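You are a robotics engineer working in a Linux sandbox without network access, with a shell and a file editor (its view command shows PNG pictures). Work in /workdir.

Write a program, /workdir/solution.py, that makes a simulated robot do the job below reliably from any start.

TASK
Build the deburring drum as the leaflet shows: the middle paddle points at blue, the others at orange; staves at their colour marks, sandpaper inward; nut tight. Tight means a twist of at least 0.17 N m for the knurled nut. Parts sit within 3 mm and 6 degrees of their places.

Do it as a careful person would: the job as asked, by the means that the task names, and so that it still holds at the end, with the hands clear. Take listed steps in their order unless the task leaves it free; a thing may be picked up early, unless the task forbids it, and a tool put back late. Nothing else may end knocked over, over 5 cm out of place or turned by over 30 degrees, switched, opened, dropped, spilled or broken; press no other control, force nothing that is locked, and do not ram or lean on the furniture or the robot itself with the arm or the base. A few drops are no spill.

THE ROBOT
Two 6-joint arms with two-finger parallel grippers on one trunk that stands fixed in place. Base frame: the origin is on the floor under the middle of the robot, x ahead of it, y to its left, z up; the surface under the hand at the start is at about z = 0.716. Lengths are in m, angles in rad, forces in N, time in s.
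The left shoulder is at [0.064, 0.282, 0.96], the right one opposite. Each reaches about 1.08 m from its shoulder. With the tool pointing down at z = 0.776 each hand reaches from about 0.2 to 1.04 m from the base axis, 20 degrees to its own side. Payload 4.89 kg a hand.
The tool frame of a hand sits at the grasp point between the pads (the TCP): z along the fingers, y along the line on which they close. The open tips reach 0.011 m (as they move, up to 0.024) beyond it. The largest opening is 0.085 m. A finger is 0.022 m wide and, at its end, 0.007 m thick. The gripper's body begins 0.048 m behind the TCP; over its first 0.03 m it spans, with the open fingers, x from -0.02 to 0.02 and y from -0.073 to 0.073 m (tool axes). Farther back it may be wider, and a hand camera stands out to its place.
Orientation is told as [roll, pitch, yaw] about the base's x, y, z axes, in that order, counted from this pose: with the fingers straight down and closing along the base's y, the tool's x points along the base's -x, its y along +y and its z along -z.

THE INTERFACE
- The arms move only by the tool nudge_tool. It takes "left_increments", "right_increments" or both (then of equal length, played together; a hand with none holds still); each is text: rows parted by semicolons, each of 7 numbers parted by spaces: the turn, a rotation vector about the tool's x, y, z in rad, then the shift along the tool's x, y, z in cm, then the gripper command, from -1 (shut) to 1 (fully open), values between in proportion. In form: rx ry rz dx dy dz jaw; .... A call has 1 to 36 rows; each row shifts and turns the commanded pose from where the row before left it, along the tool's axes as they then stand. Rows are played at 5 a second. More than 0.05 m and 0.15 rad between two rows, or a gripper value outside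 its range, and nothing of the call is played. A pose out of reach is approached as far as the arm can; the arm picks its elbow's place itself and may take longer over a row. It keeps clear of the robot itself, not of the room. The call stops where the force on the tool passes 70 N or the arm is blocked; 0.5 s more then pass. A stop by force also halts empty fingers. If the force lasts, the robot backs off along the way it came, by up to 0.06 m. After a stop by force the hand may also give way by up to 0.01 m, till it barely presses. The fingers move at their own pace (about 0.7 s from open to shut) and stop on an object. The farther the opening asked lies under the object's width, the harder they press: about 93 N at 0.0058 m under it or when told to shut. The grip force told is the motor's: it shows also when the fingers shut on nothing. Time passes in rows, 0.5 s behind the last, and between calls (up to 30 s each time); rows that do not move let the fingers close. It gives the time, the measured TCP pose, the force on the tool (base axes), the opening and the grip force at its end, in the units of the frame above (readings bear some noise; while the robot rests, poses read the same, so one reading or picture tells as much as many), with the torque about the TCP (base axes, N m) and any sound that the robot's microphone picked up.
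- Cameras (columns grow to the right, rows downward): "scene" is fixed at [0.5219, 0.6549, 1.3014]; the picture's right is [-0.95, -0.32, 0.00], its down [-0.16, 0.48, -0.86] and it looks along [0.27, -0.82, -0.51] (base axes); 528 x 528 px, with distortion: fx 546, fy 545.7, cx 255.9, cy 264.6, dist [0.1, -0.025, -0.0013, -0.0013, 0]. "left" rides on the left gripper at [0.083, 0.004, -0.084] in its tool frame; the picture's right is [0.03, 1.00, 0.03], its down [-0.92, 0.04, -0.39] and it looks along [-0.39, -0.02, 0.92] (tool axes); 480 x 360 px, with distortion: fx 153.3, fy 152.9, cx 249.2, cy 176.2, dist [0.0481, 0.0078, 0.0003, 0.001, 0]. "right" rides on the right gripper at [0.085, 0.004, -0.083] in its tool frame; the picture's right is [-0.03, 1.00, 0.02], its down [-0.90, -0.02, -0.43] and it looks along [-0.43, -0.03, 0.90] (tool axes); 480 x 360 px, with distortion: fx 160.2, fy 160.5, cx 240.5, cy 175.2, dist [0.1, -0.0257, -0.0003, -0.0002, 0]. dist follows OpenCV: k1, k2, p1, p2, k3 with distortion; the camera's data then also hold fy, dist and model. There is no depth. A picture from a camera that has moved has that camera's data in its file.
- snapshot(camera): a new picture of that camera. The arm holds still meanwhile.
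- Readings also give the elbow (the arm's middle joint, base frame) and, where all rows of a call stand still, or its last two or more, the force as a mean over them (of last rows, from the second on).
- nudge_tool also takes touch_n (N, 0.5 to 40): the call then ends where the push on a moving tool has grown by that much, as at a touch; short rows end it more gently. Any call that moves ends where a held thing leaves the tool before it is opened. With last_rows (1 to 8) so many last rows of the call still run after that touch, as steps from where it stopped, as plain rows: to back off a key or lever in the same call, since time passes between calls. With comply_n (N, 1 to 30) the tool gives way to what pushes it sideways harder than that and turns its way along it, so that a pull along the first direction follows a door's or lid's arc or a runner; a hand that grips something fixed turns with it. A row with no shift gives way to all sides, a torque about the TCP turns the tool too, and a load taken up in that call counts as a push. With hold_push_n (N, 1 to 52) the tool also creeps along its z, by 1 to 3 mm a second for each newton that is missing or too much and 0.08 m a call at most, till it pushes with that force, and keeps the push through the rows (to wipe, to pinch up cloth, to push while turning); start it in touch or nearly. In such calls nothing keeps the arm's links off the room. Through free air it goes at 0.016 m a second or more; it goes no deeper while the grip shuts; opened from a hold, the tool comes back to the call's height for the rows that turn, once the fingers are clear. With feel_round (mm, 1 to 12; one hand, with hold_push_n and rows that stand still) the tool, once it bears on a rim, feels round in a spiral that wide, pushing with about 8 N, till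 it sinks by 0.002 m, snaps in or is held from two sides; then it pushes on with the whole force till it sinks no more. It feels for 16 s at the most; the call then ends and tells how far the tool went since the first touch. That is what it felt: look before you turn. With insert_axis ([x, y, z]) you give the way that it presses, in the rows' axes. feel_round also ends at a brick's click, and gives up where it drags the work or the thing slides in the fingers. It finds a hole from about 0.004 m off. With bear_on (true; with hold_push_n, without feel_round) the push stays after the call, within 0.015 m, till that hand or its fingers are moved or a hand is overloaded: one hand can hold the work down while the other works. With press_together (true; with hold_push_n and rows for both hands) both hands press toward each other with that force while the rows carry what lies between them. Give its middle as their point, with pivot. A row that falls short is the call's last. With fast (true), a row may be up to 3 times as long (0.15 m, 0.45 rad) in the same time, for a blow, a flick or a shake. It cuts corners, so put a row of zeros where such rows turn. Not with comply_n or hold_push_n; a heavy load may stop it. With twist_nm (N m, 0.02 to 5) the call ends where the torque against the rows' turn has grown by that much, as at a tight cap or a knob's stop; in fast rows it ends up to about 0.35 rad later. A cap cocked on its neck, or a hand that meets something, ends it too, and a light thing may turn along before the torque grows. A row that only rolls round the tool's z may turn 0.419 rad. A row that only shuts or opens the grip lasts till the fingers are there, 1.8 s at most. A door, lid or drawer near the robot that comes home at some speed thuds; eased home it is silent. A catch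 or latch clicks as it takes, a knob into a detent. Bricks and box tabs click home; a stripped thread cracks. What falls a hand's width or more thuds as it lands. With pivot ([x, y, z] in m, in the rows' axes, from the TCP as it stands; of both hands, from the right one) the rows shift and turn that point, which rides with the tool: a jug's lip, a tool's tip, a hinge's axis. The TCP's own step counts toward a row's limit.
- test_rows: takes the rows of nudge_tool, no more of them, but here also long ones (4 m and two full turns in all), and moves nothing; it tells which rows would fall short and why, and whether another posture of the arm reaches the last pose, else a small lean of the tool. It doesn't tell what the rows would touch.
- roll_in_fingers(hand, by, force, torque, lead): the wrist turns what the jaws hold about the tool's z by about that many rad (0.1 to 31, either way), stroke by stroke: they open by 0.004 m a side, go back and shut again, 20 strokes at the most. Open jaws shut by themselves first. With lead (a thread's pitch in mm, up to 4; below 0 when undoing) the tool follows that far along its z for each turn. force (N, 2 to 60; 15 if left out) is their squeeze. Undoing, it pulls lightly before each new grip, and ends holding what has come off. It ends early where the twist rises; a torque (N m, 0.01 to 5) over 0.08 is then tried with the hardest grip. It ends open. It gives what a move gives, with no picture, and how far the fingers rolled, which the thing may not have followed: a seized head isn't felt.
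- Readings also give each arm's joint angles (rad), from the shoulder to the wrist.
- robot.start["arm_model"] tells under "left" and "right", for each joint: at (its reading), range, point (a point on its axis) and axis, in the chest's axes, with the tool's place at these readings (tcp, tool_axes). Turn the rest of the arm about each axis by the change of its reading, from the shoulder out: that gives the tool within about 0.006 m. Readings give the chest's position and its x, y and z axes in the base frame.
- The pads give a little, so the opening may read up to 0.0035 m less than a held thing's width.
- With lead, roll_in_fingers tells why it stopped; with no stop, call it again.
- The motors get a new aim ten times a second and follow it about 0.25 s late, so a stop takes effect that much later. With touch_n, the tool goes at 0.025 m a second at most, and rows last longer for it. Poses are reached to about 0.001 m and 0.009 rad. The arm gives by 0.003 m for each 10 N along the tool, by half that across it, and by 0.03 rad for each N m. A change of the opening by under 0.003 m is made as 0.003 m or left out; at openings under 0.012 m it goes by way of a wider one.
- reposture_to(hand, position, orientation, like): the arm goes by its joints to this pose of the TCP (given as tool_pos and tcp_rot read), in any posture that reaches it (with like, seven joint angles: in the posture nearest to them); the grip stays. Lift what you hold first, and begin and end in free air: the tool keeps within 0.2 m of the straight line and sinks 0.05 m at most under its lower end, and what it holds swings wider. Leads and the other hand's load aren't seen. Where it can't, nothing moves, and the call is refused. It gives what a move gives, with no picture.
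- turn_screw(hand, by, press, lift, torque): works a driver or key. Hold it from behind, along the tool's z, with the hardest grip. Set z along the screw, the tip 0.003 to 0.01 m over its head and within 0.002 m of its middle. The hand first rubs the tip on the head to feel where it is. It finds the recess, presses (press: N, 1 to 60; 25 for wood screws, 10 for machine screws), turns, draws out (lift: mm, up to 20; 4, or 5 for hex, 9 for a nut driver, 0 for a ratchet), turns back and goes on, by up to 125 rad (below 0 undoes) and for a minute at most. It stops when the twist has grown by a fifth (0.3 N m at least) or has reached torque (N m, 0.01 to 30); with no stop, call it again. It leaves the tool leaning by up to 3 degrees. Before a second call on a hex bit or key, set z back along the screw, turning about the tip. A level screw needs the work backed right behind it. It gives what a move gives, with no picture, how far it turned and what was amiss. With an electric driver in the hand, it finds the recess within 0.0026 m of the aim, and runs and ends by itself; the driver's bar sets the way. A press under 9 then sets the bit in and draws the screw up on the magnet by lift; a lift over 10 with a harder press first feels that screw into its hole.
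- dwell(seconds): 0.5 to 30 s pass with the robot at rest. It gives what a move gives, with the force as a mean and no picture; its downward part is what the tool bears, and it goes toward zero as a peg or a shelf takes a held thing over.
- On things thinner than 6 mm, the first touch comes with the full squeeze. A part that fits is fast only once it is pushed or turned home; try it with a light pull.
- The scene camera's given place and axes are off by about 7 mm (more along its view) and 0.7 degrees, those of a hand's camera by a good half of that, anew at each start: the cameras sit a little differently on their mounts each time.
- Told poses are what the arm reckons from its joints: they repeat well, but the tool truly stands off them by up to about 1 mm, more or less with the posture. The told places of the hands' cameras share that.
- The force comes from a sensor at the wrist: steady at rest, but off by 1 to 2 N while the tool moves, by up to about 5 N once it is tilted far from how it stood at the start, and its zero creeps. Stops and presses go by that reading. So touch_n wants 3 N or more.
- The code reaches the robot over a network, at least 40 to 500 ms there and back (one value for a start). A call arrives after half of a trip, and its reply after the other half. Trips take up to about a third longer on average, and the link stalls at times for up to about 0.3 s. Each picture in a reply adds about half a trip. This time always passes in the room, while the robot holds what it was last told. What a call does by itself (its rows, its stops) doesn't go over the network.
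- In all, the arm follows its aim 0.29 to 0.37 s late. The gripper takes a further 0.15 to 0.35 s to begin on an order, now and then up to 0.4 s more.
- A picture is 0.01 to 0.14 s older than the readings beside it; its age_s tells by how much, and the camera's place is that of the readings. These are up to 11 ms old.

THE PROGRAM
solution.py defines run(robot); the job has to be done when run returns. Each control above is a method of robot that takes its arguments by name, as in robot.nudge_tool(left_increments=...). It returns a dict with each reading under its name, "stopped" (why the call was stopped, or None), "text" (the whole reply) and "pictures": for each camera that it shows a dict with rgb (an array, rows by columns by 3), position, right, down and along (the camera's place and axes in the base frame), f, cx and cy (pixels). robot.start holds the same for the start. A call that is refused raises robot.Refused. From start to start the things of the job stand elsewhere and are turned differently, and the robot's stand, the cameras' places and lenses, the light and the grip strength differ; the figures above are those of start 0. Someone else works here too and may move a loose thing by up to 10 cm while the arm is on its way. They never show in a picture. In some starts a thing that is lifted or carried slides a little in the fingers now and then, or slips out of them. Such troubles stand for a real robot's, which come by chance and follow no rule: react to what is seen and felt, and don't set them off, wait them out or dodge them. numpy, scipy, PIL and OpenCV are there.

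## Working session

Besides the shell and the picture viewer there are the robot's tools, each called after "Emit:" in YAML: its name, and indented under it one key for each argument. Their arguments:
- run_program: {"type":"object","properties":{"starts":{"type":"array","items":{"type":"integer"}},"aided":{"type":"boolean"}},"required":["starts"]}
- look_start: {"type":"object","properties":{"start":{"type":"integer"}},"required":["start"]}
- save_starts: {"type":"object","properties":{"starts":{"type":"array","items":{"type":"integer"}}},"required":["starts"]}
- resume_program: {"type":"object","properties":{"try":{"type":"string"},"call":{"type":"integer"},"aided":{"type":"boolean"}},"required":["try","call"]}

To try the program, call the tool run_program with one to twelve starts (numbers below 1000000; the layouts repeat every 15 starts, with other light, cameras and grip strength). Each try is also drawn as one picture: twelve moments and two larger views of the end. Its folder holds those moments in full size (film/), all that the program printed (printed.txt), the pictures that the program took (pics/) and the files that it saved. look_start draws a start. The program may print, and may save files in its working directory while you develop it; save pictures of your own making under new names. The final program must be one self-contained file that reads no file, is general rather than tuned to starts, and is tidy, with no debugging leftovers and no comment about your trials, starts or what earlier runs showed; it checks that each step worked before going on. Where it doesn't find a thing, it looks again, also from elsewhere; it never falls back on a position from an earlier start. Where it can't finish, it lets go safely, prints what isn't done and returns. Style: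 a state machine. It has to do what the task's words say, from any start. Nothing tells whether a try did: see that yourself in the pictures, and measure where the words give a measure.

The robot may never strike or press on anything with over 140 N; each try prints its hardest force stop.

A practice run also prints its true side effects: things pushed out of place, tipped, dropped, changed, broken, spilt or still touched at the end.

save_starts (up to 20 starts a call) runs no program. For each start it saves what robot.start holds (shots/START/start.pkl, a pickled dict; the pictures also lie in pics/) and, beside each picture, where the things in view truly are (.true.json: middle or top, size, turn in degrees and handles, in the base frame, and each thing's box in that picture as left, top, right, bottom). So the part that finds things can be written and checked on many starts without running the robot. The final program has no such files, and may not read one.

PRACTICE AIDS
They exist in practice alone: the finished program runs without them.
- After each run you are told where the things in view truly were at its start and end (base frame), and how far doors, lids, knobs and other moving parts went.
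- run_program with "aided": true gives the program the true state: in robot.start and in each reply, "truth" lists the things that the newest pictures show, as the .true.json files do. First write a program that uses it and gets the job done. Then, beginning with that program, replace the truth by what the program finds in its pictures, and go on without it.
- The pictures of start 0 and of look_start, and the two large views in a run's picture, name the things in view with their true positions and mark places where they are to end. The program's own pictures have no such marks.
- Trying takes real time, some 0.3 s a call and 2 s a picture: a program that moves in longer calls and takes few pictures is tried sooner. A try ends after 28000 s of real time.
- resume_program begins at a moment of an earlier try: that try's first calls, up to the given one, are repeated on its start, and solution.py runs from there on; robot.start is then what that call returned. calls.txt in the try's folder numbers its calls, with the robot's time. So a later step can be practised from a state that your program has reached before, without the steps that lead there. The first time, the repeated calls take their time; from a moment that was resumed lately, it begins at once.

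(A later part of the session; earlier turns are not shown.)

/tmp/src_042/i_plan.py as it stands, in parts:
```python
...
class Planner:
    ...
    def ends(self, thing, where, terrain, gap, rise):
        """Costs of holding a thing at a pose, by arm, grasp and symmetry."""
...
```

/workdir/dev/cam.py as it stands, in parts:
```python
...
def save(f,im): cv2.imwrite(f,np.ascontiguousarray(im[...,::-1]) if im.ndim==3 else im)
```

Emit:
run_program:
  starts: [132,133,134,135,136,137,138,139,140,141]

```text
start 132: the program ran to its end; ended at 999 s after 342 calls; force stops 0; side effects: none; picture: runs/042_start132/film.png
truly, at the start (base frame, m): drum base middle [0.833, 0.176, 0.794], turned 168.0 degrees; sanding stave middle [0.775, 0.359, 0.767], turned 113.0 degrees; sanding stave middle [0.683, 0.32, 0.767], turned 113.0 degrees; sanding stave middle [0.701, 0.406, 0.767], turned 113.0 degrees; sanding stave middle [0.729, 0.34, 0.767], turned 113.0 degrees; sanding stave middle [0.746, 0.426, 0.767], turned 113.0 degrees; sanding stave middle [0.655, 0.387, 0.767], turned 113.0 degrees; drum paddle middle [0.677, 0.19, 0.73], turned -104.0 degrees; drum paddle middle [0.764, -0.125, 0.73], turned 129.0 degrees; drum paddle middle [0.647, 0.019, 0.73], turned 90.0 degrees; drum end disc middle [0.839, -0.001, 0.734], turned 88.0 degrees; ball bearing middle [0.72, 0.002, 0.725], turned 6.0 degrees; drive pulley middle [0.593, 0.129, 0.728], turned -4.0 degrees; knurled nut middle [0.853, -0.102, 0.728], turned 165.0 degrees; press punch middle [0.594, 0.53, 0.745], turned -46.0 degrees; thumb nut middle [0.505, 0.439, 0.728], turned -41.0 degrees
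truly, at the end (base frame, m): drum base middle [0.837, 0.17, 0.794], turned 167.0 degrees; sanding stave middle [0.805, 0.2, 0.767], turned 47.0 degrees; sanding stave middle [0.869, 0.14, 0.767], turned -134.0 degrees; sanding stave middle [0.827, 0.127, 0.767], turned 167.0 degrees; sanding stave middle [0.795, 0.157, 0.767], turned 106.0 degrees; drum end disc middle [0.837, 0.17, 0.815], turned 105.0 degrees; drive pulley middle [0.837, 0.17, 0.845], turned 107.0 degrees; knurled nut middle [0.837, 0.17, 0.86], turned 66.0 degrees; press punch middle [0.594, 0.53, 0.745], turned -46.0 degrees; press punch middle [0.619, 0.554, 0.745], turned -46.0 degrees; press punch middle [0.643, 0.578, 0.745], turned -46.0 degrees; punch holder middle [0.508, 0.723, 0.726], turned -97.0 degrees; punch rack middle [0.631, 0.566, 0.732], turned -46.0 degrees; press punch middle [0.668, 0.602, 0.745], turned -46.0 degrees; thumb nut middle [0.505, 0.439, 0.728], turned -41.0 degrees; press bed middle [0.603, 0.765, 0.779], turned -88.0 degrees
The drum is built and its nut is tight.

start 133: the program ran to its end; ended at 776 s after 295 calls; force stops 0; side effects: none; picture: runs/042_start133/film.png
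truly, at the start (base frame, m): drum base middle [0.792, -0.203, 0.8], turned 179.0 degrees; sanding stave middle [0.772, -0.007, 0.772], turned 87.0 degrees; sanding stave middle [0.873, -0.012, 0.772], turned -93.0 degrees; sanding stave middle [0.87, -0.086, 0.772], turned -94.0 degrees; sanding stave middle [0.819, -0.083, 0.772], turned 87.0 degrees; sanding stave middle [0.768, -0.081, 0.772], turned -93.0 degrees; sanding stave middle [0.823, -0.009, 0.772], turned 87.0 degrees; drum paddle middle [0.635, 0.073, 0.735], turned -73.0 degrees; drum paddle middle [0.639, -0.087, 0.735], turned -92.0 degrees; drum paddle middle [0.66, -0.316, 0.735], turned 115.0 degrees; drum end disc middle [0.756, -0.415, 0.738], turned 147.0 degrees; ball bearing middle [0.555, -0.149, 0.729], turned 59.0 degrees; drive pulley middle [0.541, -0.245, 0.732], turned -88.0 degrees; knurled nut middle [0.551, -0.372, 0.732], turned 77.0 degrees; thumb nut middle [0.612, 0.174, 0.732], turned -105.0 degrees; thumb nut middle [0.735, 0.178, 0.732], turned -125.0 degrees
truly, at the end (base frame, m): drum base middle [0.794, -0.198, 0.8], turned 178.0 degrees; sanding stave middle [0.792, -0.243, 0.772], turned 178.0 degrees; sanding stave middle [0.832, -0.222, 0.772], turned -121.0 degrees; sanding stave middle [0.834, -0.177, 0.772], turned -62.0 degrees; sanding stave middle [0.796, -0.153, 0.772], turned -2.0 degrees; sanding stave middle [0.756, -0.174, 0.772], turned 58.0 degrees; sanding stave middle [0.754, -0.219, 0.772], turned 118.0 degrees; drum paddle middle [0.793, -0.206, 0.795], turned 178.0 degrees; drum paddle middle [0.787, -0.201, 0.775], turned 118.0 degrees; drum paddle middle [0.801, -0.194, 0.754], turned -62.0 degrees; drum end disc middle [0.794, -0.198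, 0.821], turned 178.0 degrees; drive pulley middle [0.794, -0.198, 0.851], turned 3.0 degrees; knurled nut middle [0.794, -0.198, 0.867], turned -66.0 degrees; blue plug middle [0.488, -0.628, 0.729], turned -12.0 degrees; red plug middle [0.497, -0.53, 0.729], turned 36.0 degrees; black plug middle [0.564, -0.601, 0.73], turned -10.0 degrees
The drum is built and its nut is tight.

start 134: the program ran to its end; ended at 990 s after 360 calls; force stops 0; side effects: none; picture: runs/042_start134/film.png
truly, at the start (base frame, m): drum base middle [0.873, -0.065, 0.794], turned 85.0 degrees; sanding stave middle [0.808, 0.144, 0.766], turned 98.0 degrees; sanding stave middle [0.819, 0.069, 0.766], turned 98.0 degrees; sanding stave middle [0.86, 0.152, 0.766], turned 98.0 degrees; sanding stave middle [0.911, 0.159, 0.766], turned 98.0 degrees; sanding stave middle [0.871, 0.076, 0.766], turned 98.0 degrees; sanding stave middle [0.922, 0.084, 0.766], turned -81.0 degrees; drum paddle middle [0.669, -0.297, 0.728], turned 156.0 degrees; drum paddle middle [0.62, 0.016, 0.728], turned 146.0 degrees; drum paddle middle [0.728, -0.019, 0.728], turned -39.0 degrees; drum end disc middle [0.883, -0.243, 0.731], turned -58.0 degrees; ball bearing middle [0.751, -0.122, 0.722], turned -138.0 degrees; drive pulley middle [0.646, 0.184, 0.725], turned -140.0 degrees; knurled nut middle [0.722, 0.126, 0.725], turned 172.0 degrees; thumb nut middle [0.724, 0.34, 0.725], turned -111.0 degrees; press punch middle [0.688, 0.443, 0.741], turned -72.0 degrees
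truly, at the end (base frame, m): drum base middle [0.832, -0.049, 0.794], turned 77.0 degrees; sanding stave middle [0.863, -0.015, 0.766], turned -43.0 degrees; sanding stave middle [0.801, -0.082, 0.766], turned 137.0 degrees; sanding stave middle [0.846, -0.092, 0.766], turned -163.0 degrees; sanding stave middle [0.877, -0.059, 0.766], turned -103.0 degrees; sanding stave middle [0.788, -0.038, 0.766], turned 77.0 degrees; sanding stave middle [0.819, -0.005, 0.766], turned 17.0 degrees; drum end disc middle [0.832, -0.049, 0.816], turned -163.0 degrees; drive pulley middle [0.832, -0.048, 0.847], turned -163.0 degrees; knurled nut middle [0.832, -0.049, 0.863], turned -30.0 degrees; punch holder middle [0.618, 0.58, 0.723], turned -82.0 degrees; thumb nut middle [0.63, 0.419, 0.725], turned -136.0 degrees; press punch middle [0.688, 0.443, 0.741], turned -72.0 degrees; blue plug middle [0.682, -0.451, 0.722], turned 40.0 degrees; press punch middle [0.72, 0.453, 0.741], turned -72.0 degrees; press punch middle [0.752, 0.463, 0.741], turned -72.0 degrees
GRASP: the fingers did not close on the paddle
The drum is built and its nut is tight.

start 135: the program ran to its end; ended at 868 s after 310 calls; force stops 0; side effects: none; picture: runs/042_start135/film.png
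truly, at the start (base frame, m): drum base middle [0.857, -0.079, 0.789], turned -67.0 degrees; sanding stave middle [0.796, 0.114, 0.763], turned -83.0 degrees; sanding stave middle [0.788, 0.185, 0.763], turned -83.0 degrees; sanding stave middle [0.894, 0.125, 0.763], turned -83.0 degrees; sanding stave middle [0.845, 0.12, 0.763], turned 97.0 degrees; sanding stave middle [0.885, 0.197, 0.763], turned 97.0 degrees; sanding stave middle [0.837, 0.191, 0.763], turned -83.0 degrees; drum paddle middle [0.731, 0.106, 0.726], turned -160.0 degrees; drum paddle middle [0.729, 0.003, 0.726], turned 158.0 degrees; drum paddle middle [0.724, -0.16, 0.726], turned -103.0 degrees; drum end disc middle [0.896, -0.268, 0.73], turned 112.0 degrees; ball bearing middle [0.936, 0.05, 0.721], turned 128.0 degrees; drive pulley middle [0.963, -0.146, 0.724], turned -172.0 degrees; knurled nut middle [0.684, -0.285, 0.724], turned -174.0 degrees; thumb nut middle [0.678, 0.293, 0.724], turned -145.0 degrees; red plug middle [0.696, -0.39, 0.721], turned 22.0 degrees
truly, at the end (base frame, m): drum base middle [0.861, -0.077, 0.789], turned -78.0 degrees; sanding stave middle [0.832, -0.045, 0.763], turned 42.0 degrees; sanding stave middle [0.875, -0.036, 0.763], turned -18.0 degrees; sanding stave middle [0.819, -0.086, 0.763], turned 102.0 degrees; drum end disc middle [0.861, -0.076, 0.81], turned 42.0 degrees; ball bearing middle [0.862, -0.076, 0.828], turned 112.0 degrees; drive pulley middle [0.861, -0.077, 0.839], turned 102.0 degrees; knurled nut middle [0.861, -0.077, 0.854], turned -1.0 degrees; blue plug middle [0.646, -0.431, 0.721], turned 16.0 degrees; black plug middle [0.724, -0.492, 0.722], turned -25.0 degrees; red plug middle [0.696, -0.39, 0.721], turned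 22.0 degrees
The drum is built and its nut is tight.

start 136: the program ran to its end; ended at 841 s after 315 calls; force stops 0; side effects: none; picture: runs/042_start136/film.png
truly, at the start (base frame, m): drum base middle [0.871, -0.034, 0.791], turned -125.0 degrees; sanding stave middle [0.843, 0.194, 0.764], turned 113.0 degrees; sanding stave middle [0.937, 0.234, 0.764], turned 113.0 degrees; sanding stave middle [0.919, 0.145, 0.764], turned -67.0 degrees; sanding stave middle [0.89, 0.214, 0.764], turned -67.0 degrees; sanding stave middle [0.872, 0.125, 0.764], turned 113.0 degrees; sanding stave middle [0.966, 0.165, 0.764], turned 113.0 degrees; drum paddle middle [0.756, 0.208, 0.726], turned -178.0 degrees; drum paddle middle [0.702, -0.001, 0.726], turned -74.0 degrees; drum paddle middle [0.694, -0.13, 0.726], turned -83.0 degrees; drum end disc middle [0.851, -0.31, 0.729], turned -120.0 degrees; ball bearing middle [0.719, 0.135, 0.72], turned 53.0 degrees; drive pulley middle [0.671, -0.239, 0.723], turned 72.0 degrees; knurled nut middle [0.661, -0.319, 0.723], turned -87.0 degrees; red plug middle [0.659, -0.385, 0.72], turned 51.0 degrees; blue plug middle [0.607, -0.417, 0.72], turned -7.0 degrees
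truly, at the end (base frame, m): drum base middle [0.79, 0.007, 0.791], turned -131.0 degrees; sanding stave middle [0.799, 0.051, 0.764], turned -11.0 degrees; sanding stave middle [0.832, 0.021, 0.764], turned -71.0 degrees; sanding stave middle [0.747, -0.008, 0.764], turned 109.0 degrees; sanding stave middle [0.756, 0.037, 0.764], turned 49.0 degrees; drum end disc middle [0.789, 0.007, 0.813], turned -12.0 degrees; drive pulley middle [0.789, 0.007, 0.843], turned 169.0 degrees; knurled nut middle [0.79, 0.007, 0.859], turned 3.0 degrees; blue plug middle [0.607, -0.417, 0.72], turned -7.0 degrees; black plug middle [0.657, -0.454, 0.721], turned -7.0 degrees; yellow plug middle [0.69, -0.487, 0.72], turned -40.0 degrees; punch holder middle [0.748, 0.603, 0.722], turned -105.0 degrees; red plug middle [0.659, -0.385, 0.72], turned 51.0 degrees
The drum is built and its nut is tight.

start 137: the program ran to its end; ended at 948 s after 319 calls; force stops 0; side effects: none; picture: runs/042_start137/film.png
truly, at the start (base frame, m): drum base middle [0.781, -0.075, 0.802], turned -97.0 degrees; sanding stave middle [0.783, 0.155, 0.772], turned 106.0 degrees; sanding stave middle [0.888, 0.184, 0.772], turned 106.0 degrees; sanding stave middle [0.857, 0.093, 0.772], turned -74.0 degrees; sanding stave middle [0.836, 0.17, 0.772], turned -74.0 degrees; sanding stave middle [0.805, 0.078, 0.772], turned -76.0 degrees; sanding stave middle [0.91, 0.108, 0.772], turned 106.0 degrees; drum paddle middle [0.677, 0.123, 0.732], turned -100.0 degrees; drum paddle middle [0.636, -0.006, 0.732], turned -143.0 degrees; drum paddle middle [0.677, -0.214, 0.732], turned -18.0 degrees; drum end disc middle [0.692, -0.344, 0.736], turned -80.0 degrees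; ball bearing middle [0.629, -0.098, 0.726], turned -114.0 degrees; drive pulley middle [0.552, -0.29, 0.729], turned -62.0 degrees; knurled nut middle [0.783, -0.221, 0.729], turned -113.0 degrees; red plug middle [0.564, -0.376, 0.725], turned -39.0 degrees; blue plug middle [0.518, -0.475, 0.725], turned -39.0 degrees
truly, at the end (base frame, m): drum base middle [0.783, -0.076, 0.802], turned -98.0 degrees; sanding stave middle [0.831, -0.082, 0.772], turned -97.0 degrees; sanding stave middle [0.735, -0.069, 0.772], turned 82.0 degrees; sanding stave middle [0.764, -0.031, 0.772], turned 22.0 degrees; sanding stave middle [0.813, -0.037, 0.772], turned -37.0 degrees; sanding stave middle [0.754, -0.114, 0.772], turned 142.0 degrees; sanding stave middle [0.802, -0.12, 0.772], turned -158.0 degrees; drum paddle middle [0.78, -0.068, 0.797], turned 23.0 degrees; drum paddle middle [0.788, -0.069, 0.775], turned -37.0 degrees; drum paddle middle [0.792, -0.076, 0.753], turned -98.0 degrees; drum end disc middle [0.783, -0.076, 0.825], turned 22.0 degrees; drive pulley middle [0.783, -0.076, 0.857], turned -158.0 degrees; knurled nut middle [0.783, -0.076, 0.874], turned 172.0 degrees; blue plug middle [0.518, -0.475, 0.725], turned -39.0 degrees; black plug middle [0.589, -0.478, 0.726], turned 7.0 degrees; yellow plug middle [0.655, -0.533, 0.725], turned -35.0 degrees
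The drum is built and its nut is tight.

start 138: the program ran to its end; ended at 822 s after 305 calls; force stops 0; side effects: none; picture: runs/042_start138/film.png
truly, at the start (base frame, m): drum base middle [0.729, -0.215, 0.798], turned -49.0 degrees; sanding stave middle [0.753, -0.035, 0.77], turned 90.0 degrees; sanding stave middle [0.754, 0.042, 0.77], turned -90.0 degrees; sanding stave middle [0.807, 0.042, 0.77], turned -89.0 degrees; sanding stave middle [0.806, -0.036, 0.77], turned -90.0 degrees; sanding stave middle [0.7, -0.035, 0.77], turned -90.0 degrees; sanding stave middle [0.7, 0.043, 0.77], turned -90.0 degrees; drum paddle middle [0.561, -0.498, 0.73], turned 30.0 degrees; drum paddle middle [0.541, -0.098, 0.73], turned 161.0 degrees; drum paddle middle [0.537, -0.236, 0.73], turned -16.0 degrees; drum end disc middle [0.726, -0.424, 0.734], turned -109.0 degrees; ball bearing middle [0.481, -0.367, 0.724], turned 145.0 degrees; drive pulley middle [0.592, 0.057, 0.728], turned -101.0 degrees; knurled nut middle [0.518, -0.297, 0.727], turned -52.0 degrees; thumb nut middle [0.623, 0.164, 0.727], turned -125.0 degrees; press punch middle [0.643, 0.262, 0.746], turned -106.0 degrees
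truly, at the end (base frame, m): drum base middle [0.732, -0.211, 0.798], turned -51.0 degrees; sanding stave middle [0.739, -0.258, 0.77], turned -171.0 degrees; sanding stave middle [0.695, -0.241, 0.77], turned 129.0 degrees; sanding stave middle [0.688, -0.194, 0.77], turned 69.0 degrees; sanding stave middle [0.725, -0.165, 0.77], turned 9.0 degrees; sanding stave middle [0.768, -0.182, 0.77], turned -51.0 degrees; sanding stave middle [0.775, -0.228, 0.77], turned -111.0 degrees; drum paddle middle [0.733, -0.219, 0.751], turned -171.0 degrees; drum paddle middle [0.738, -0.206, 0.794], turned -51.0 degrees; drum paddle middle [0.726, -0.216, 0.772], turned 129.0 degrees; drum end disc middle [0.732, -0.211, 0.821], turned -53.0 degrees; drive pulley middle [0.732, -0.211, 0.852], turned 128.0 degrees; black plug middle [0.499, -0.61, 0.725], turned -48.0 degrees; red plug middle [0.474, -0.564, 0.724], turned -14.0 degrees; yellow plug middle [0.541, -0.644, 0.724], turned 13.0 degrees; blue plug middle [0.438, -0.519, 0.724], turned -7.0 degrees
The drum is built and its nut is tight.

start 139: the program ran to its end; ended at 818 s after 306 calls; force stops 0; side effects: none; picture: runs/042_start139/film.png
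truly, at the start (base frame, m): drum base middle [0.892, 0.243, 0.793], turned 120.0 degrees; sanding stave middle [0.698, 0.498, 0.765], turned 81.0 degrees; sanding stave middle [0.75, 0.489, 0.765], turned 81.0 degrees; sanding stave middle [0.789, 0.405, 0.765], turned -99.0 degrees; sanding stave middle [0.738, 0.414, 0.765], turned 82.0 degrees; sanding stave middle [0.686, 0.422, 0.765], turned -99.0 degrees; sanding stave middle [0.802, 0.481, 0.765], turned 81.0 degrees; drum paddle middle [0.761, 0.285, 0.726], turned -174.0 degrees; drum paddle middle [0.71, 0.14, 0.726], turned -138.0 degrees; drum paddle middle [0.704, 0.049, 0.726], turned 144.0 degrees; drum end disc middle [0.902, 0.051, 0.73], turned -103.0 degrees; ball bearing middle [0.79, 0.172, 0.72], turned -99.0 degrees; drive pulley middle [0.88, -0.07, 0.724], turned 41.0 degrees; knurled nut middle [0.755, -0.109, 0.723], turned -87.0 degrees; thumb nut middle [0.62, 0.521, 0.723], turned -135.0 degrees; press punch middle [0.622, 0.627, 0.74], turned -77.0 degrees
truly, at the end (base frame, m): drum base middle [0.895, 0.243, 0.793], turned 117.0 degrees; sanding stave middle [0.934, 0.218, 0.765], turned -123.0 degrees; sanding stave middle [0.892, 0.197, 0.765], turned 177.0 degrees; sanding stave middle [0.854, 0.223, 0.765], turned 117.0 degrees; drum end disc middle [0.895, 0.244, 0.816], turned -124.0 degrees; drive pulley middle [0.895, 0.244, 0.847], turned 59.0 degrees; knurled nut middle [0.895, 0.243, 0.863], turned 22.0 degrees; press punch middle [0.622, 0.627, 0.74], turned -77.0 degrees; press punch middle [0.655, 0.635, 0.74], turned -77.0 degrees; thumb nut middle [0.62, 0.521, 0.723], turned -135.0 degrees; press punch middle [0.689, 0.643, 0.74], turned -77.0 degrees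; punch rack middle [0.672, 0.639, 0.727], turned -77.0 degrees; press punch middle [0.722, 0.651, 0.74], turned -77.0 degrees; punch holder middle [0.587, 0.84, 0.722], turned -53.0 degrees; thumb nut middle [0.754, 0.583, 0.723], turned -74.0 degrees; stave rack middle [0.744, 0.452, 0.726], turned -99.0 degrees
The drum is built and its nut is tight.

start 140: the program ran to its end; ended at 1183 s after 405 calls; force stops 0; side effects: none; picture: runs/042_start140/film.png
truly, at the start (base frame, m): drum base middle [0.932, 0.105, 0.788], turned 81.0 degrees; sanding stave middle [0.914, 0.273, 0.76], turned 113.0 degrees; sanding stave middle [0.867, 0.253, 0.76], turned 113.0 degrees; sanding stave middle [0.933, 0.363, 0.76], turned -67.0 degrees; sanding stave middle [0.885, 0.342, 0.76], turned -67.0 degrees; sanding stave middle [0.962, 0.293, 0.76], turned -67.0 degrees; sanding stave middle [0.837, 0.322, 0.76], turned -67.0 degrees; drum paddle middle [0.785, 0.149, 0.722], turned 41.0 degrees; drum paddle middle [0.735, 0.068, 0.722], turned -123.0 degrees; drum paddle middle [0.745, -0.024, 0.722], turned -167.0 degrees; drum end disc middle [0.951, -0.089, 0.725], turned -170.0 degrees; ball bearing middle [0.808, -0.169, 0.716], turned 161.0 degrees; drive pulley middle [0.76, -0.209, 0.719], turned -168.0 degrees; knurled nut middle [0.917, -0.261, 0.719], turned -179.0 degrees; thumb nut middle [0.721, 0.375, 0.719], turned -125.0 degrees; press punch middle [0.756, 0.528, 0.738], turned -112.0 degrees
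truly, at the end (base frame, m): drum base middle [0.837, 0.099, 0.788], turned 82.0 degrees; sanding stave middle [0.854, 0.057, 0.76], turned -158.0 degrees; sanding stave middle [0.809, 0.064, 0.76], turned 142.0 degrees; sanding stave middle [0.792, 0.106, 0.76], turned 81.0 degrees; drum paddle middle [0.84, 0.092, 0.741], turned -159.0 degrees; drum end disc middle [0.837, 0.099, 0.809], turned -158.0 degrees; drive pulley middle [0.837, 0.099, 0.84], turned -96.0 degrees; knurled nut middle [0.837, 0.099, 0.856], turned 114.0 degrees; press punch middle [0.722, 0.543, 0.738], turned -112.0 degrees; press punch middle [0.756, 0.528, 0.738], turned -112.0 degrees; punch holder middle [0.735, 0.69, 0.717], turned -72.0 degrees; press punch middle [0.79, 0.514, 0.738], turned -112.0 degrees; punch rack middle [0.773, 0.521, 0.724], turned -112.0 degrees
APPROACH: the paddle is not where it was
APPROACH: the paddle is not where it was
APPROACH: the paddle is not where it was
GRASP: the fingers did not close on the paddle
CARRY: stopped in row 21 (left hand): the held thing left the tool
APPROACH: the nut is not where it was
APPROACH: the nut is not where it was
APPROACH: the nut is not where it was
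The drum is built and its nut is tight.

start 141: the program ran to its end; ended at 807 s after 302 calls; force stops 0; side effects: none; picture: runs/042_start141/film.png
truly, at the start (base frame, m): drum base middle [0.744, -0.11, 0.801], turned 22.0 degrees; sanding stave middle [0.764, 0.09, 0.771], turned -80.0 degrees; sanding stave middle [0.71, 0.08, 0.771], turned 99.0 degrees; sanding stave middle [0.819, 0.1, 0.771], turned -80.0 degrees; sanding stave middle [0.695, 0.159, 0.771], turned -80.0 degrees; sanding stave middle [0.804, 0.179, 0.771], turned -81.0 degrees; sanding stave middle [0.75, 0.169, 0.771], turned -80.0 degrees; drum paddle middle [0.599, 0.132, 0.73], turned 98.0 degrees; drum paddle middle [0.596, -0.25, 0.73], turned -88.0 degrees; drum paddle middle [0.586, -0.134, 0.73], turned -56.0 degrees; drum end disc middle [0.767, -0.306, 0.733], turned -157.0 degrees; ball bearing middle [0.569, -0.352, 0.723], turned 76.0 degrees; drive pulley middle [0.597, -0.033, 0.727], turned 119.0 degrees; knurled nut middle [0.625, -0.299, 0.726], turned -63.0 degrees; black plug middle [0.661, -0.408, 0.724], turned -35.0 degrees; red plug middle [0.609, -0.459, 0.723], turned 1.0 degrees
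truly, at the end (base frame, m): drum base middle [0.753, -0.114, 0.801], turned 17.0 degrees; sanding stave middle [0.72, -0.149, 0.771], turned 137.0 degrees; sanding stave middle [0.787, -0.078, 0.771], turned -43.0 degrees; sanding stave middle [0.739, -0.067, 0.771], turned 17.0 degrees; sanding stave middle [0.768, -0.16, 0.771], turned -163.0 degrees; sanding stave middle [0.801, -0.125, 0.771], turned -103.0 degrees; sanding stave middle [0.706, -0.103, 0.771], turned 77.0 degrees; drum paddle middle [0.751, -0.106, 0.796], turned 17.0 degrees; drum paddle middle [0.746, -0.112, 0.773], turned 76.0 degrees; drum paddle middle [0.748, -0.12, 0.751], turned 137.0 degrees; drum end disc middle [0.753, -0.114, 0.824], turned -103.0 degrees; drive pulley middle [0.753, -0.114, 0.857], turned 137.0 degrees; knurled nut middle [0.753, -0.114, 0.874], turned -98.0 degrees; punch holder middle [0.539, 0.533, 0.725], turned -92.0 degrees; blue plug middle [0.569, -0.499, 0.723], turned -11.0 degrees; red plug middle [0.609, -0.459, 0.723], turned 1.0 degrees
The drum is built and its nut is tight.
```

View /workdir/runs/042_start138/film.png

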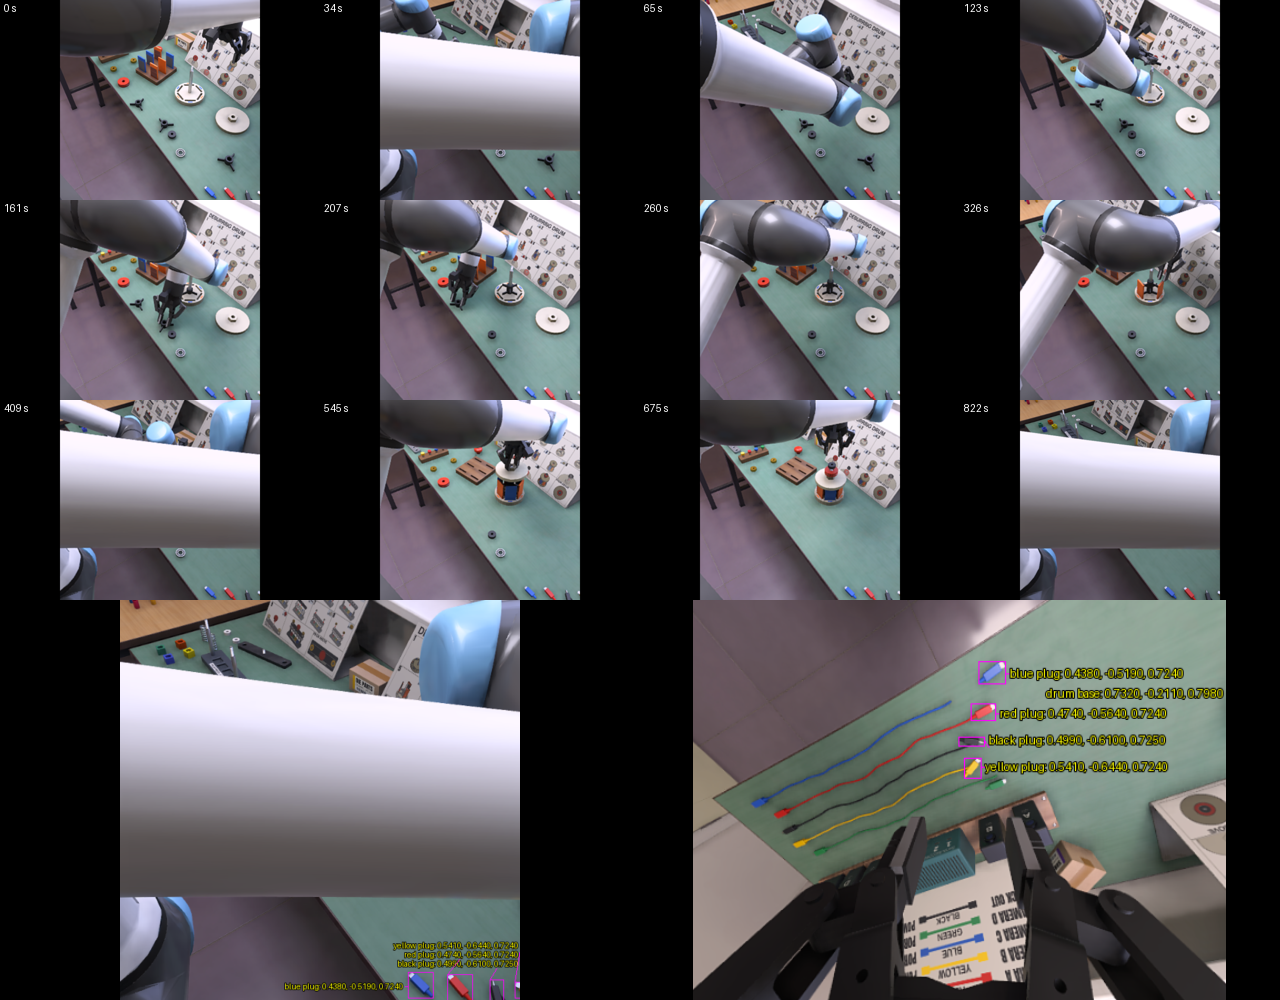

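```bash
cd /workdir && ls runs/042_start140 runs/042_start140/film; ls runs/042_start140/pics | wc -l; ls runs/042_start140/pics | grep png | tr '\n' ' '; cut -c1-90 runs/042_start140/calls.txt | sed -n 30,130p; cat dev/mo.py
```

```text
runs/042_start140:
calls.txt
film
film.png
pics
printed.txt
solution.py

runs/042_start140/film:
00_0s.png
01_45s.png
02_75s.png
03_149s.png
04_197s.png
05_285s.png
06_359s.png
07_496s.png
08_625s.png
09_862s.png
10_1014s.png
11_1183s.png
220
000_left.png 000_right.png 000_scene.png 004_left.png 007_left.png 009_left.png 012_left.png 015_left.png 017_left.png 020_left.png 025_right.png 027_right.png 030_right.png 033_right.png 035_right.png 038_right.png 042_left.png 048_right.png 050_right.png 053_right.png 056_right.png 058_right.png 061_right.png 063_right.png 066_right.png 068_right.png 071_right.png 074_right.png 078_right.png 088_right.png 093_left.png 097_left.png 100_left.png 110_left.png 113_left.png 119_left.png 121_left.png 125_left.png 128_left.png 132_left.png 141_left.png 146_left.png 149_left.png 154_left.png 160_left.png 163_left.png 167_left.png 170_left.png 178_left.png 181_left.png 185_left.png 188_left.png 196_left.png 199_left.png 202_left.png 209_left.png 211_left.png 213_left.png 215_left.png 218_left.png 220_left.png 222_left.png 224_left.png 226_left.png 228_left.png 231_left.png 234_left.png 237_left.png 240_left.png 248_left.png 252_left.png 256_left.png 260_left.png 267_left.png 271_left.png 274_left.png 279_left.png 287_left.png 291_left.png 294_left.png 298_left.png 306_left.png 310_right.png 314_right.png 317_right.png 319_right.png 327_right.png 331_right.png 334_right.png 337_right.png 344_right.png 349_left.png 352_left.png 356_left.png 374_left.png 379_right.png 381_right.png 383_right.png 385_right.png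 387_right.png 389_right.png 391_right.png 393_right.png 395_right.png 398_right.png 401_right.png 404_right.png 410_right.png 414_left.png 455_left.png 30 103.8 s nudge_tool
31 104.3 s snapshot
32 112.6 s nudge_tool
33 118.1 s nudge_tool
34 120.0 s nudge_tool
35 120.4 s snapshot
36 124.4 s nudge_tool
37 124.8 s snapshot
38 130.7 s nudge_tool
39 131.2 s snapshot
40 137.9 s nudge_tool
41 138.4 s snapshot
42 142.4 s nudge_tool
43 142.8 s snapshot
44 148.7 s nudge_tool
45 149.1 s snapshot
46 155.8 s nudge_tool
47 156.2 s snapshot
48 160.2 s nudge_tool
49 160.6 s snapshot
50 166.6 s nudge_tool
51 167.0 s snapshot
52 173.4 s nudge_tool
53 173.8 s snapshot
54 179.2 s nudge_tool
55 181.0 s nudge_tool
56 181.4 s snapshot
57 184.3 s nudge_tool
58 188.0 s nudge_tool
59 188.5 s snapshot
60 190.0 s nudge_tool
61 197.4 s nudge_tool
62 203.7 s nudge_tool
63 208.7 s nudge_tool
64 210.3 s nudge_tool
65 212.9 s nudge_tool
66 215.2 s nudge_tool
67 215.6 s snapshot
68 223.8 s nudge_tool
69 228.9 s nudge_tool
70 230.7 s nudge_tool
71 231.1 s snapshot
72 236.4 s nudge_tool
73 238.2 s nudge_tool
74 238.7 s snapshot
75 241.6 s nudge_tool
76 245.1 s nudge_tool
77 245.6 s snapshot
78 247.5 s nudge_tool
79 255.0 s nudge_tool
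80 260.2 s nudge_tool
81 265.0 s nudge_tool
82 266.6 s nudge_tool
83 269.3 s nudge_tool
84 271.6 s nudge_tool
85 272.0 s snapshot
86 277.3 s nudge_tool
87 278.9 s nudge_tool
88 279.4 s snapshot
89 284.7 s nudge_tool
90 286.5 s nudge_tool
91 288.1 s nudge_tool
92 291.8 s nudge_tool
93 292.3 s snapshot
94 295.6 s nudge_tool
95 296.0 s snapshot
96 302.2 s nudge_tool
97 304.1 s nudge_tool
98 304.5 s snapshot
99 309.8 s nudge_tool
100 311.6 s nudge_tool
101 312.1 s snapshot
102 314.9 s nudge_tool
103 322.4 s nudge_tool
104 322.9 s snapshot
105 324.8 s nudge_tool
106 332.3 s nudge_tool
107 336.5 s nudge_tool
108 341.3 s nudge_tool
109 343.0 s nudge_tool
110 345.6 s nudge_tool
111 347.9 s nudge_tool
112 348.3 s snapshot
113 359.4 s nudge_tool
114 361.1 s nudge_tool
115 362.8 s nudge_tool
116 363.2 s snapshot
117 368.5 s nudge_tool
118 370.4 s nudge_tool
119 370.8 s snapshot
120 373.7 s nudge_tool
121 376.6 s nudge_tool
122 379.1 s nudge_tool
123 379.5 s snapshot
124 381.0 s nudge_tool
125 386.5 s nudge_tool
126 388.2 s nudge_tool
127 390.8 s nudge_tool
128 393.1 s nudge_tool
129 393.5 s snapshot
130 397.5 s nudge_tool
import sys,glob
from PIL import Image, ImageDraw
d=glob.glob('/workdir/runs/'+sys.argv[1].replace('_','_start'))[0]
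fs=[glob.glob(f'{d}/pics/{int(n):03d}_*.png')[0] for n in sys.argv[2:]]
c=min(3,len(fs));W=Image.new('RGB',(480*c,360*((len(fs)+c-1)//c)))
for k,f in enumerate(fs):
    im=Image.open(f).convert('RGB');ImageDraw.Draw(im).text((4,4),f.split('/')[-1],fill='yellow');W.paste(im,(k%c*480,k//c*360))
W.save('/tmp/m.png')
```

```bash
cd /workdir && python dev/mo.py 042_140 113 125 146 149 310 319 334 337 344 && cp /tmp/m.png /tmp/m140.png && python - <<'EOF'
import glob
from PIL import Image, ImageDraw
ds=sorted(glob.glob('/workdir/runs/042_*'))
W=Image.new('RGB',(300*5,300*2))
for k,d in enumerate(ds):
    f=sorted(glob.glob(d+'/pics/*.png'))[-1]
    im=Image.open(f).convert('RGB').crop((140,80,340,280)).resize((300,300),Image.LANCZOS);ImageDraw.Draw(im).text((4,4),d[-3:],fill='yellow');W.paste(im,(k%5*300,k//5*300))
W.save('/tmp/ends.png')
EOF
```

```text
(no output)
```

View /tmp/ends.png

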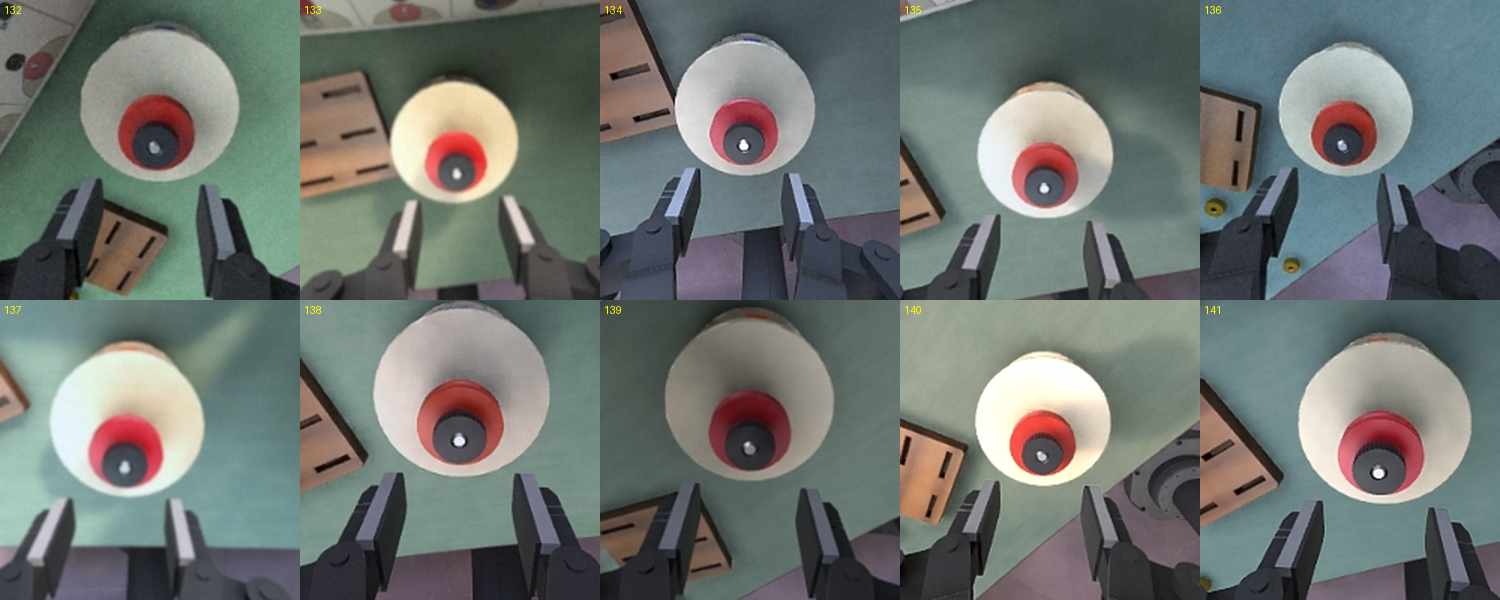

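View /tmp/m140.png

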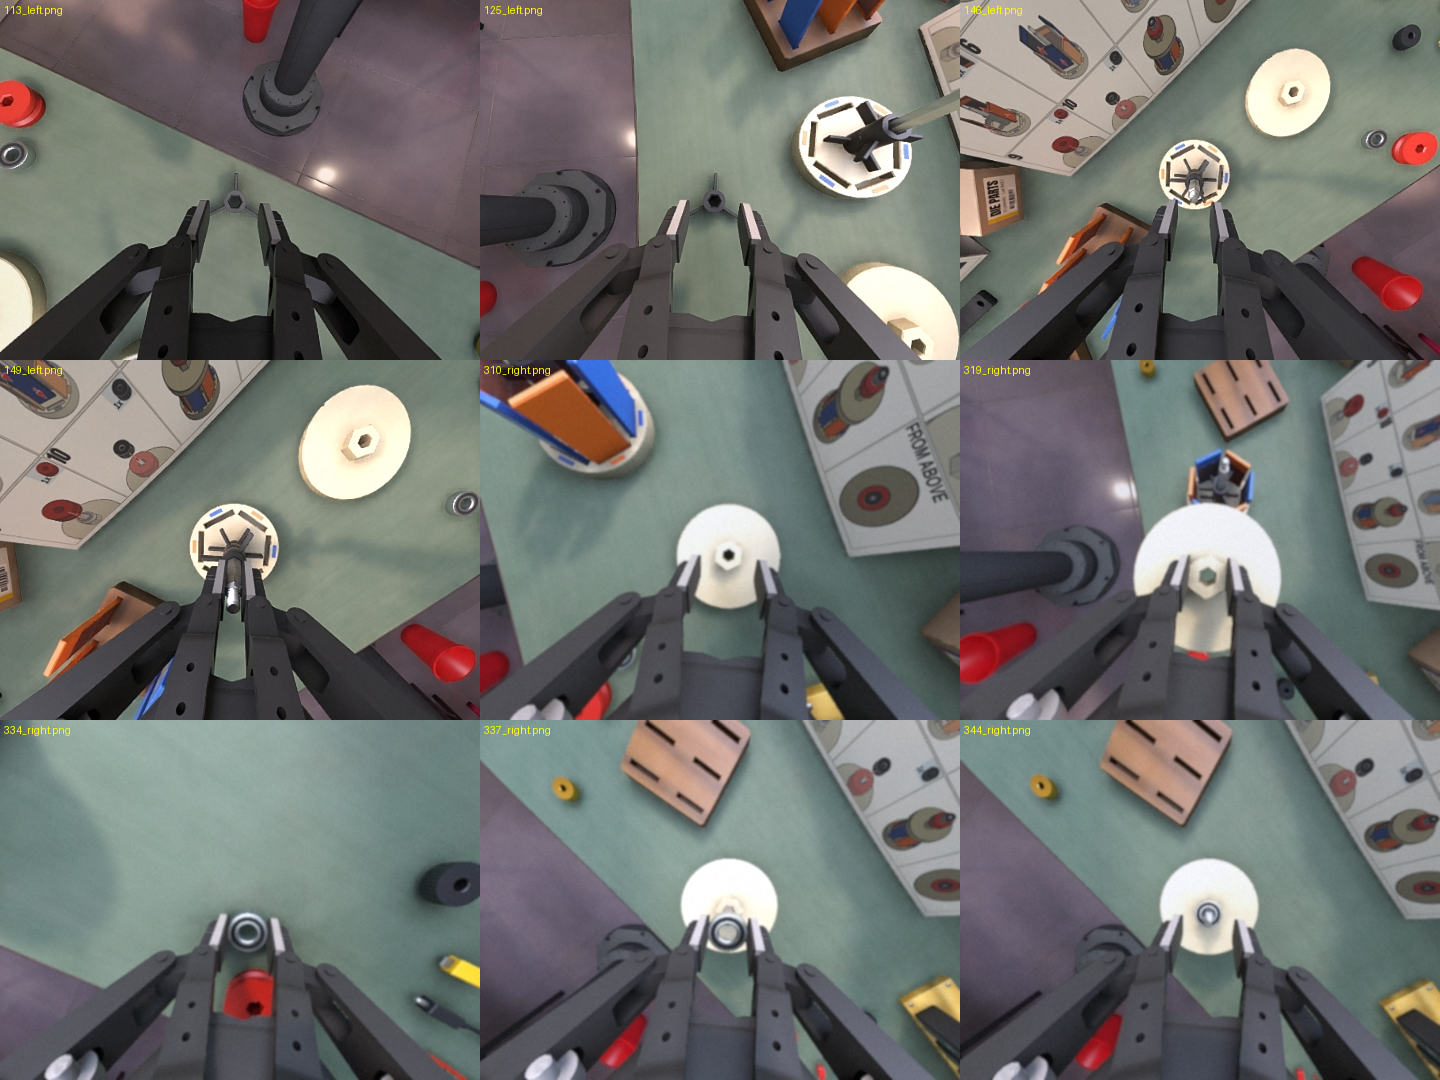

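```bash
cd /workdir && python dev/mo.py 042_140 379 381 383 385 391 398 401 404 410 && cp /tmp/m.png /tmp/m140.png; python dev/mo.py 042_140 042 048 050 053 056 058 061 063 066 068 071 074;  cp /tmp/m.png /tmp/m140b.png; sed -n 1,135p src/e_vision.py
```

```text
# ------------------------------------------------- fitting parts to pictures

def in_sight(view, points, things):
    seen = sample(view.free, view.project(points)) > 0.9
    for thing in things:
        if seen.any():
            seen[seen] = ~thing.hides(points[seen], view.eye)
    return seen


class Outline:
    """Those edges of some things that a view should show, past all things in `scene`."""

    def __init__(self, view, things, scene):
        edges = np.vstack([thing.size * thing.kind.edges[:, :6] @ thing.pose[:3, :3].T for thing in things])
        points = np.vstack([thing.points(thing.kind.edges[:, 0]) for thing in things])
        sign = np.concatenate([thing.kind.edges[:, 6, 0] for thing in things])
        self.lead, self.view = things[0], view
        pixels = view.project(points)
        normal = unit(view.project(points + 1e-4 * edges[:, 1]) - pixels) @ [[0, 1], [-1, 0]]
        widths = dot(view.project(points[:, None] + edges[:, 4:6]) - pixels[:, None], normal[:, None])
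        facing = dot(edges[:, 2:4], unit(view.eye - points)[:, None])
        drawn = dot(edges[:, 2], edges[:, 3]) > 0.5
        crease = (facing > 0).all(1) & ~drawn & (sign == 0)
        keep = np.where(drawn | (sign != 0), facing[:, 0] > 0.2, (facing > 0).any(1))
        keep &= ~crease | (abs(widths).min(1) > 3)
        keep[keep] = in_sight(view, points[keep], things + [other for other in scene if other not in things])
        self.points, self.pixels, self.normal = points[keep], pixels[keep], normal[keep]
        self.local = carry(inverse(self.lead.pose), self.points) / self.lead.size
        self.sign, self.crease = (sign * np.sign(widths[:, 0]))[keep], crease[keep]

    def contrast(self, pixels, how=cv2.INTER_LINEAR):
        """How strongly the picture steps across each edge at these pixels, and which way."""
        slopes = [sample(image, pixels, how) / np.float32(32) for image in self.view.slopes]
        x, y = self.normal.T[..., None]
        across, along = slopes[0] * x + slopes[1] * y, slopes[0] * y - slopes[1] * x
        rising = np.sign(across.sum(-1))
        return np.maximum(length(across) - 0.5 * length(along), 0) * (rising * self.sign >= 0), rising

    def scores(self, offsets):
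        """How well the outline fits when the things are shifted by each of the offsets."""
        strength, _ = self.contrast(self.view.project(self.points + offsets[:, None]))
        return (np.sqrt(np.minimum(strength / 60, 1)) - 0.3) @ np.where(self.crease, 0.3, 1)

    def match(self, reach):
        """Finds each edge in the picture within `reach` pixels of where it is expected."""
        steps = np.linspace(-reach - 0.5, reach + 0.5, int(8 * reach) + 5)
        strength, rising = self.contrast(self.pixels + steps[:, None, None] * self.normal, cv2.INTER_CUBIC)
        before, here, after = strength[:-2], strength[1:-1], strength[2:]
        peaks = here * ((here >= before) & (here > after))
        best = (peaks / (1 + (steps[1:-1, None] / reach) ** 2)).argmax(0), np.arange(len(self.points))
        between = (after - before)[best] / np.maximum((4 * here - 2 * after - 2 * before)[best], 1e-6)
        self.miss = steps[1:-1][best[0]] + np.clip(between, -0.5, 0.5) * (steps[1] - steps[0])
        self.found = self.pixels + self.miss[:, None] * self.normal
        self.clarity, self.rising = ramp(peaks[best], 3, 16), rising[1:-1][best]
        return self

    def equations(self, spread):
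        """Misses in pixels, their weights, and how a shift of each point would change them."""
        self.points = self.lead.points(self.local)
        pixels = self.view.project(self.points)
        miss = dot(self.found - pixels, self.normal) - self.view.camera.bloom * self.rising
        slope = dot(self.view.project(self.points[:, None] + 1e-5 * np.eye(3)) - pixels[:, None],
                    self.normal[:, None]) / 1e-5
        return miss, 4 * self.clarity * np.where(self.crease, 0.5, 1) / (1 + (miss / spread) ** 2), slope

    def leverage(self, slope, frame):
        """How the misses change with shifts along and turns about the axes of a frame."""
        return np.c_[slope @ frame[:3, :3], np.cross(self.points - frame[:3, 3], slope) @ frame[:3, :3]]


def support(outlines):
    """The share of the expected edges that the pictures show; it is low where few were expected."""
    there = np.concatenate([((o.clarity > 0.25) & (abs(o.miss) < 1.0))[~o.crease] for o in outlines])
    return there.sum() / (len(there) + 4)


class Estimate:
    """Least squares over named groups of unknowns, each with a spread that it is expected within."""

    def __init__(self, spreads):
        ends = np.cumsum([len(spread) for spread in spreads.values()])
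        self.columns = {name: np.arange(end - len(spreads[name]), end) for name, end in zip(spreads, ends)}
        self.prior = 1 / np.maximum(np.concatenate(list(spreads.values())), 1e-6) ** 2
        self.values = np.zeros(len(self.prior))

    def __getitem__(self, name):
        return self.values[self.columns[name]]

    def motion(self, name):
        return shift(*self[name][:3]) @ turn(*self[name][3:6])

    def improve(self, equations):
        matrix, pull = np.diag(self.prior), -self.prior * self.values
        for miss, weight, terms in equations:
            columns = np.concatenate([self.columns[name] for name in terms])
            slopes = np.column_stack(list(terms.values()))
            matrix[np.ix_(columns, columns)] += slopes.T * weight @ slopes
            pull[columns] += slopes.T @ (weight * miss)
        self.values += np.linalg.solve(matrix, pull)


def nearby(radius, step=1.2 * MM):
    """Level offsets up to this size."""
    steps = np.linspace(-radius, radius, 2 * int(radius / step) + 1)
    return vector(*grid(steps, steps))


def sweep(views, group, scene, offsets, yaws=(0.0,)):
    """Shifts and turns a thing, with what it holds, to where its edges fit best."""
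    thing, start, best = group[0], group[0].local, -np.inf
    for yaw in yaws:
        thing.local = spun(start, yaw)
        scores = sum(Outline(view, group, scene).scores(offsets) for view in views)
        if scores.max() > best:
            best, where = scores.max(), shift(*offsets[scores.argmax()]) @ thing.local
    thing.local = where
    return best


ON_THE_BENCH = (5 * MM, 5 * MM, 0.3 * MM, 0, 0, 10 * DEG)
ANY_WAY = (5 * MM,) * 3 + (10 * DEG,) * 3


def refine(views, group, scene, spread=ON_THE_BENCH, frame=None, reaches=(2, 1.5, 1, 1)):
    """Fits a thing, with what it holds, to the edges in the views and returns their support.

    `spread` says how far it may be off along and about the axes of `frame`.
    """
    thing, start = group[0], group[0].local
    frame = shift(*thing.position) if frame is None else frame
    estimate = Estimate({"move": spread, "bloom": [0.3]})
    for reach in reaches:
```

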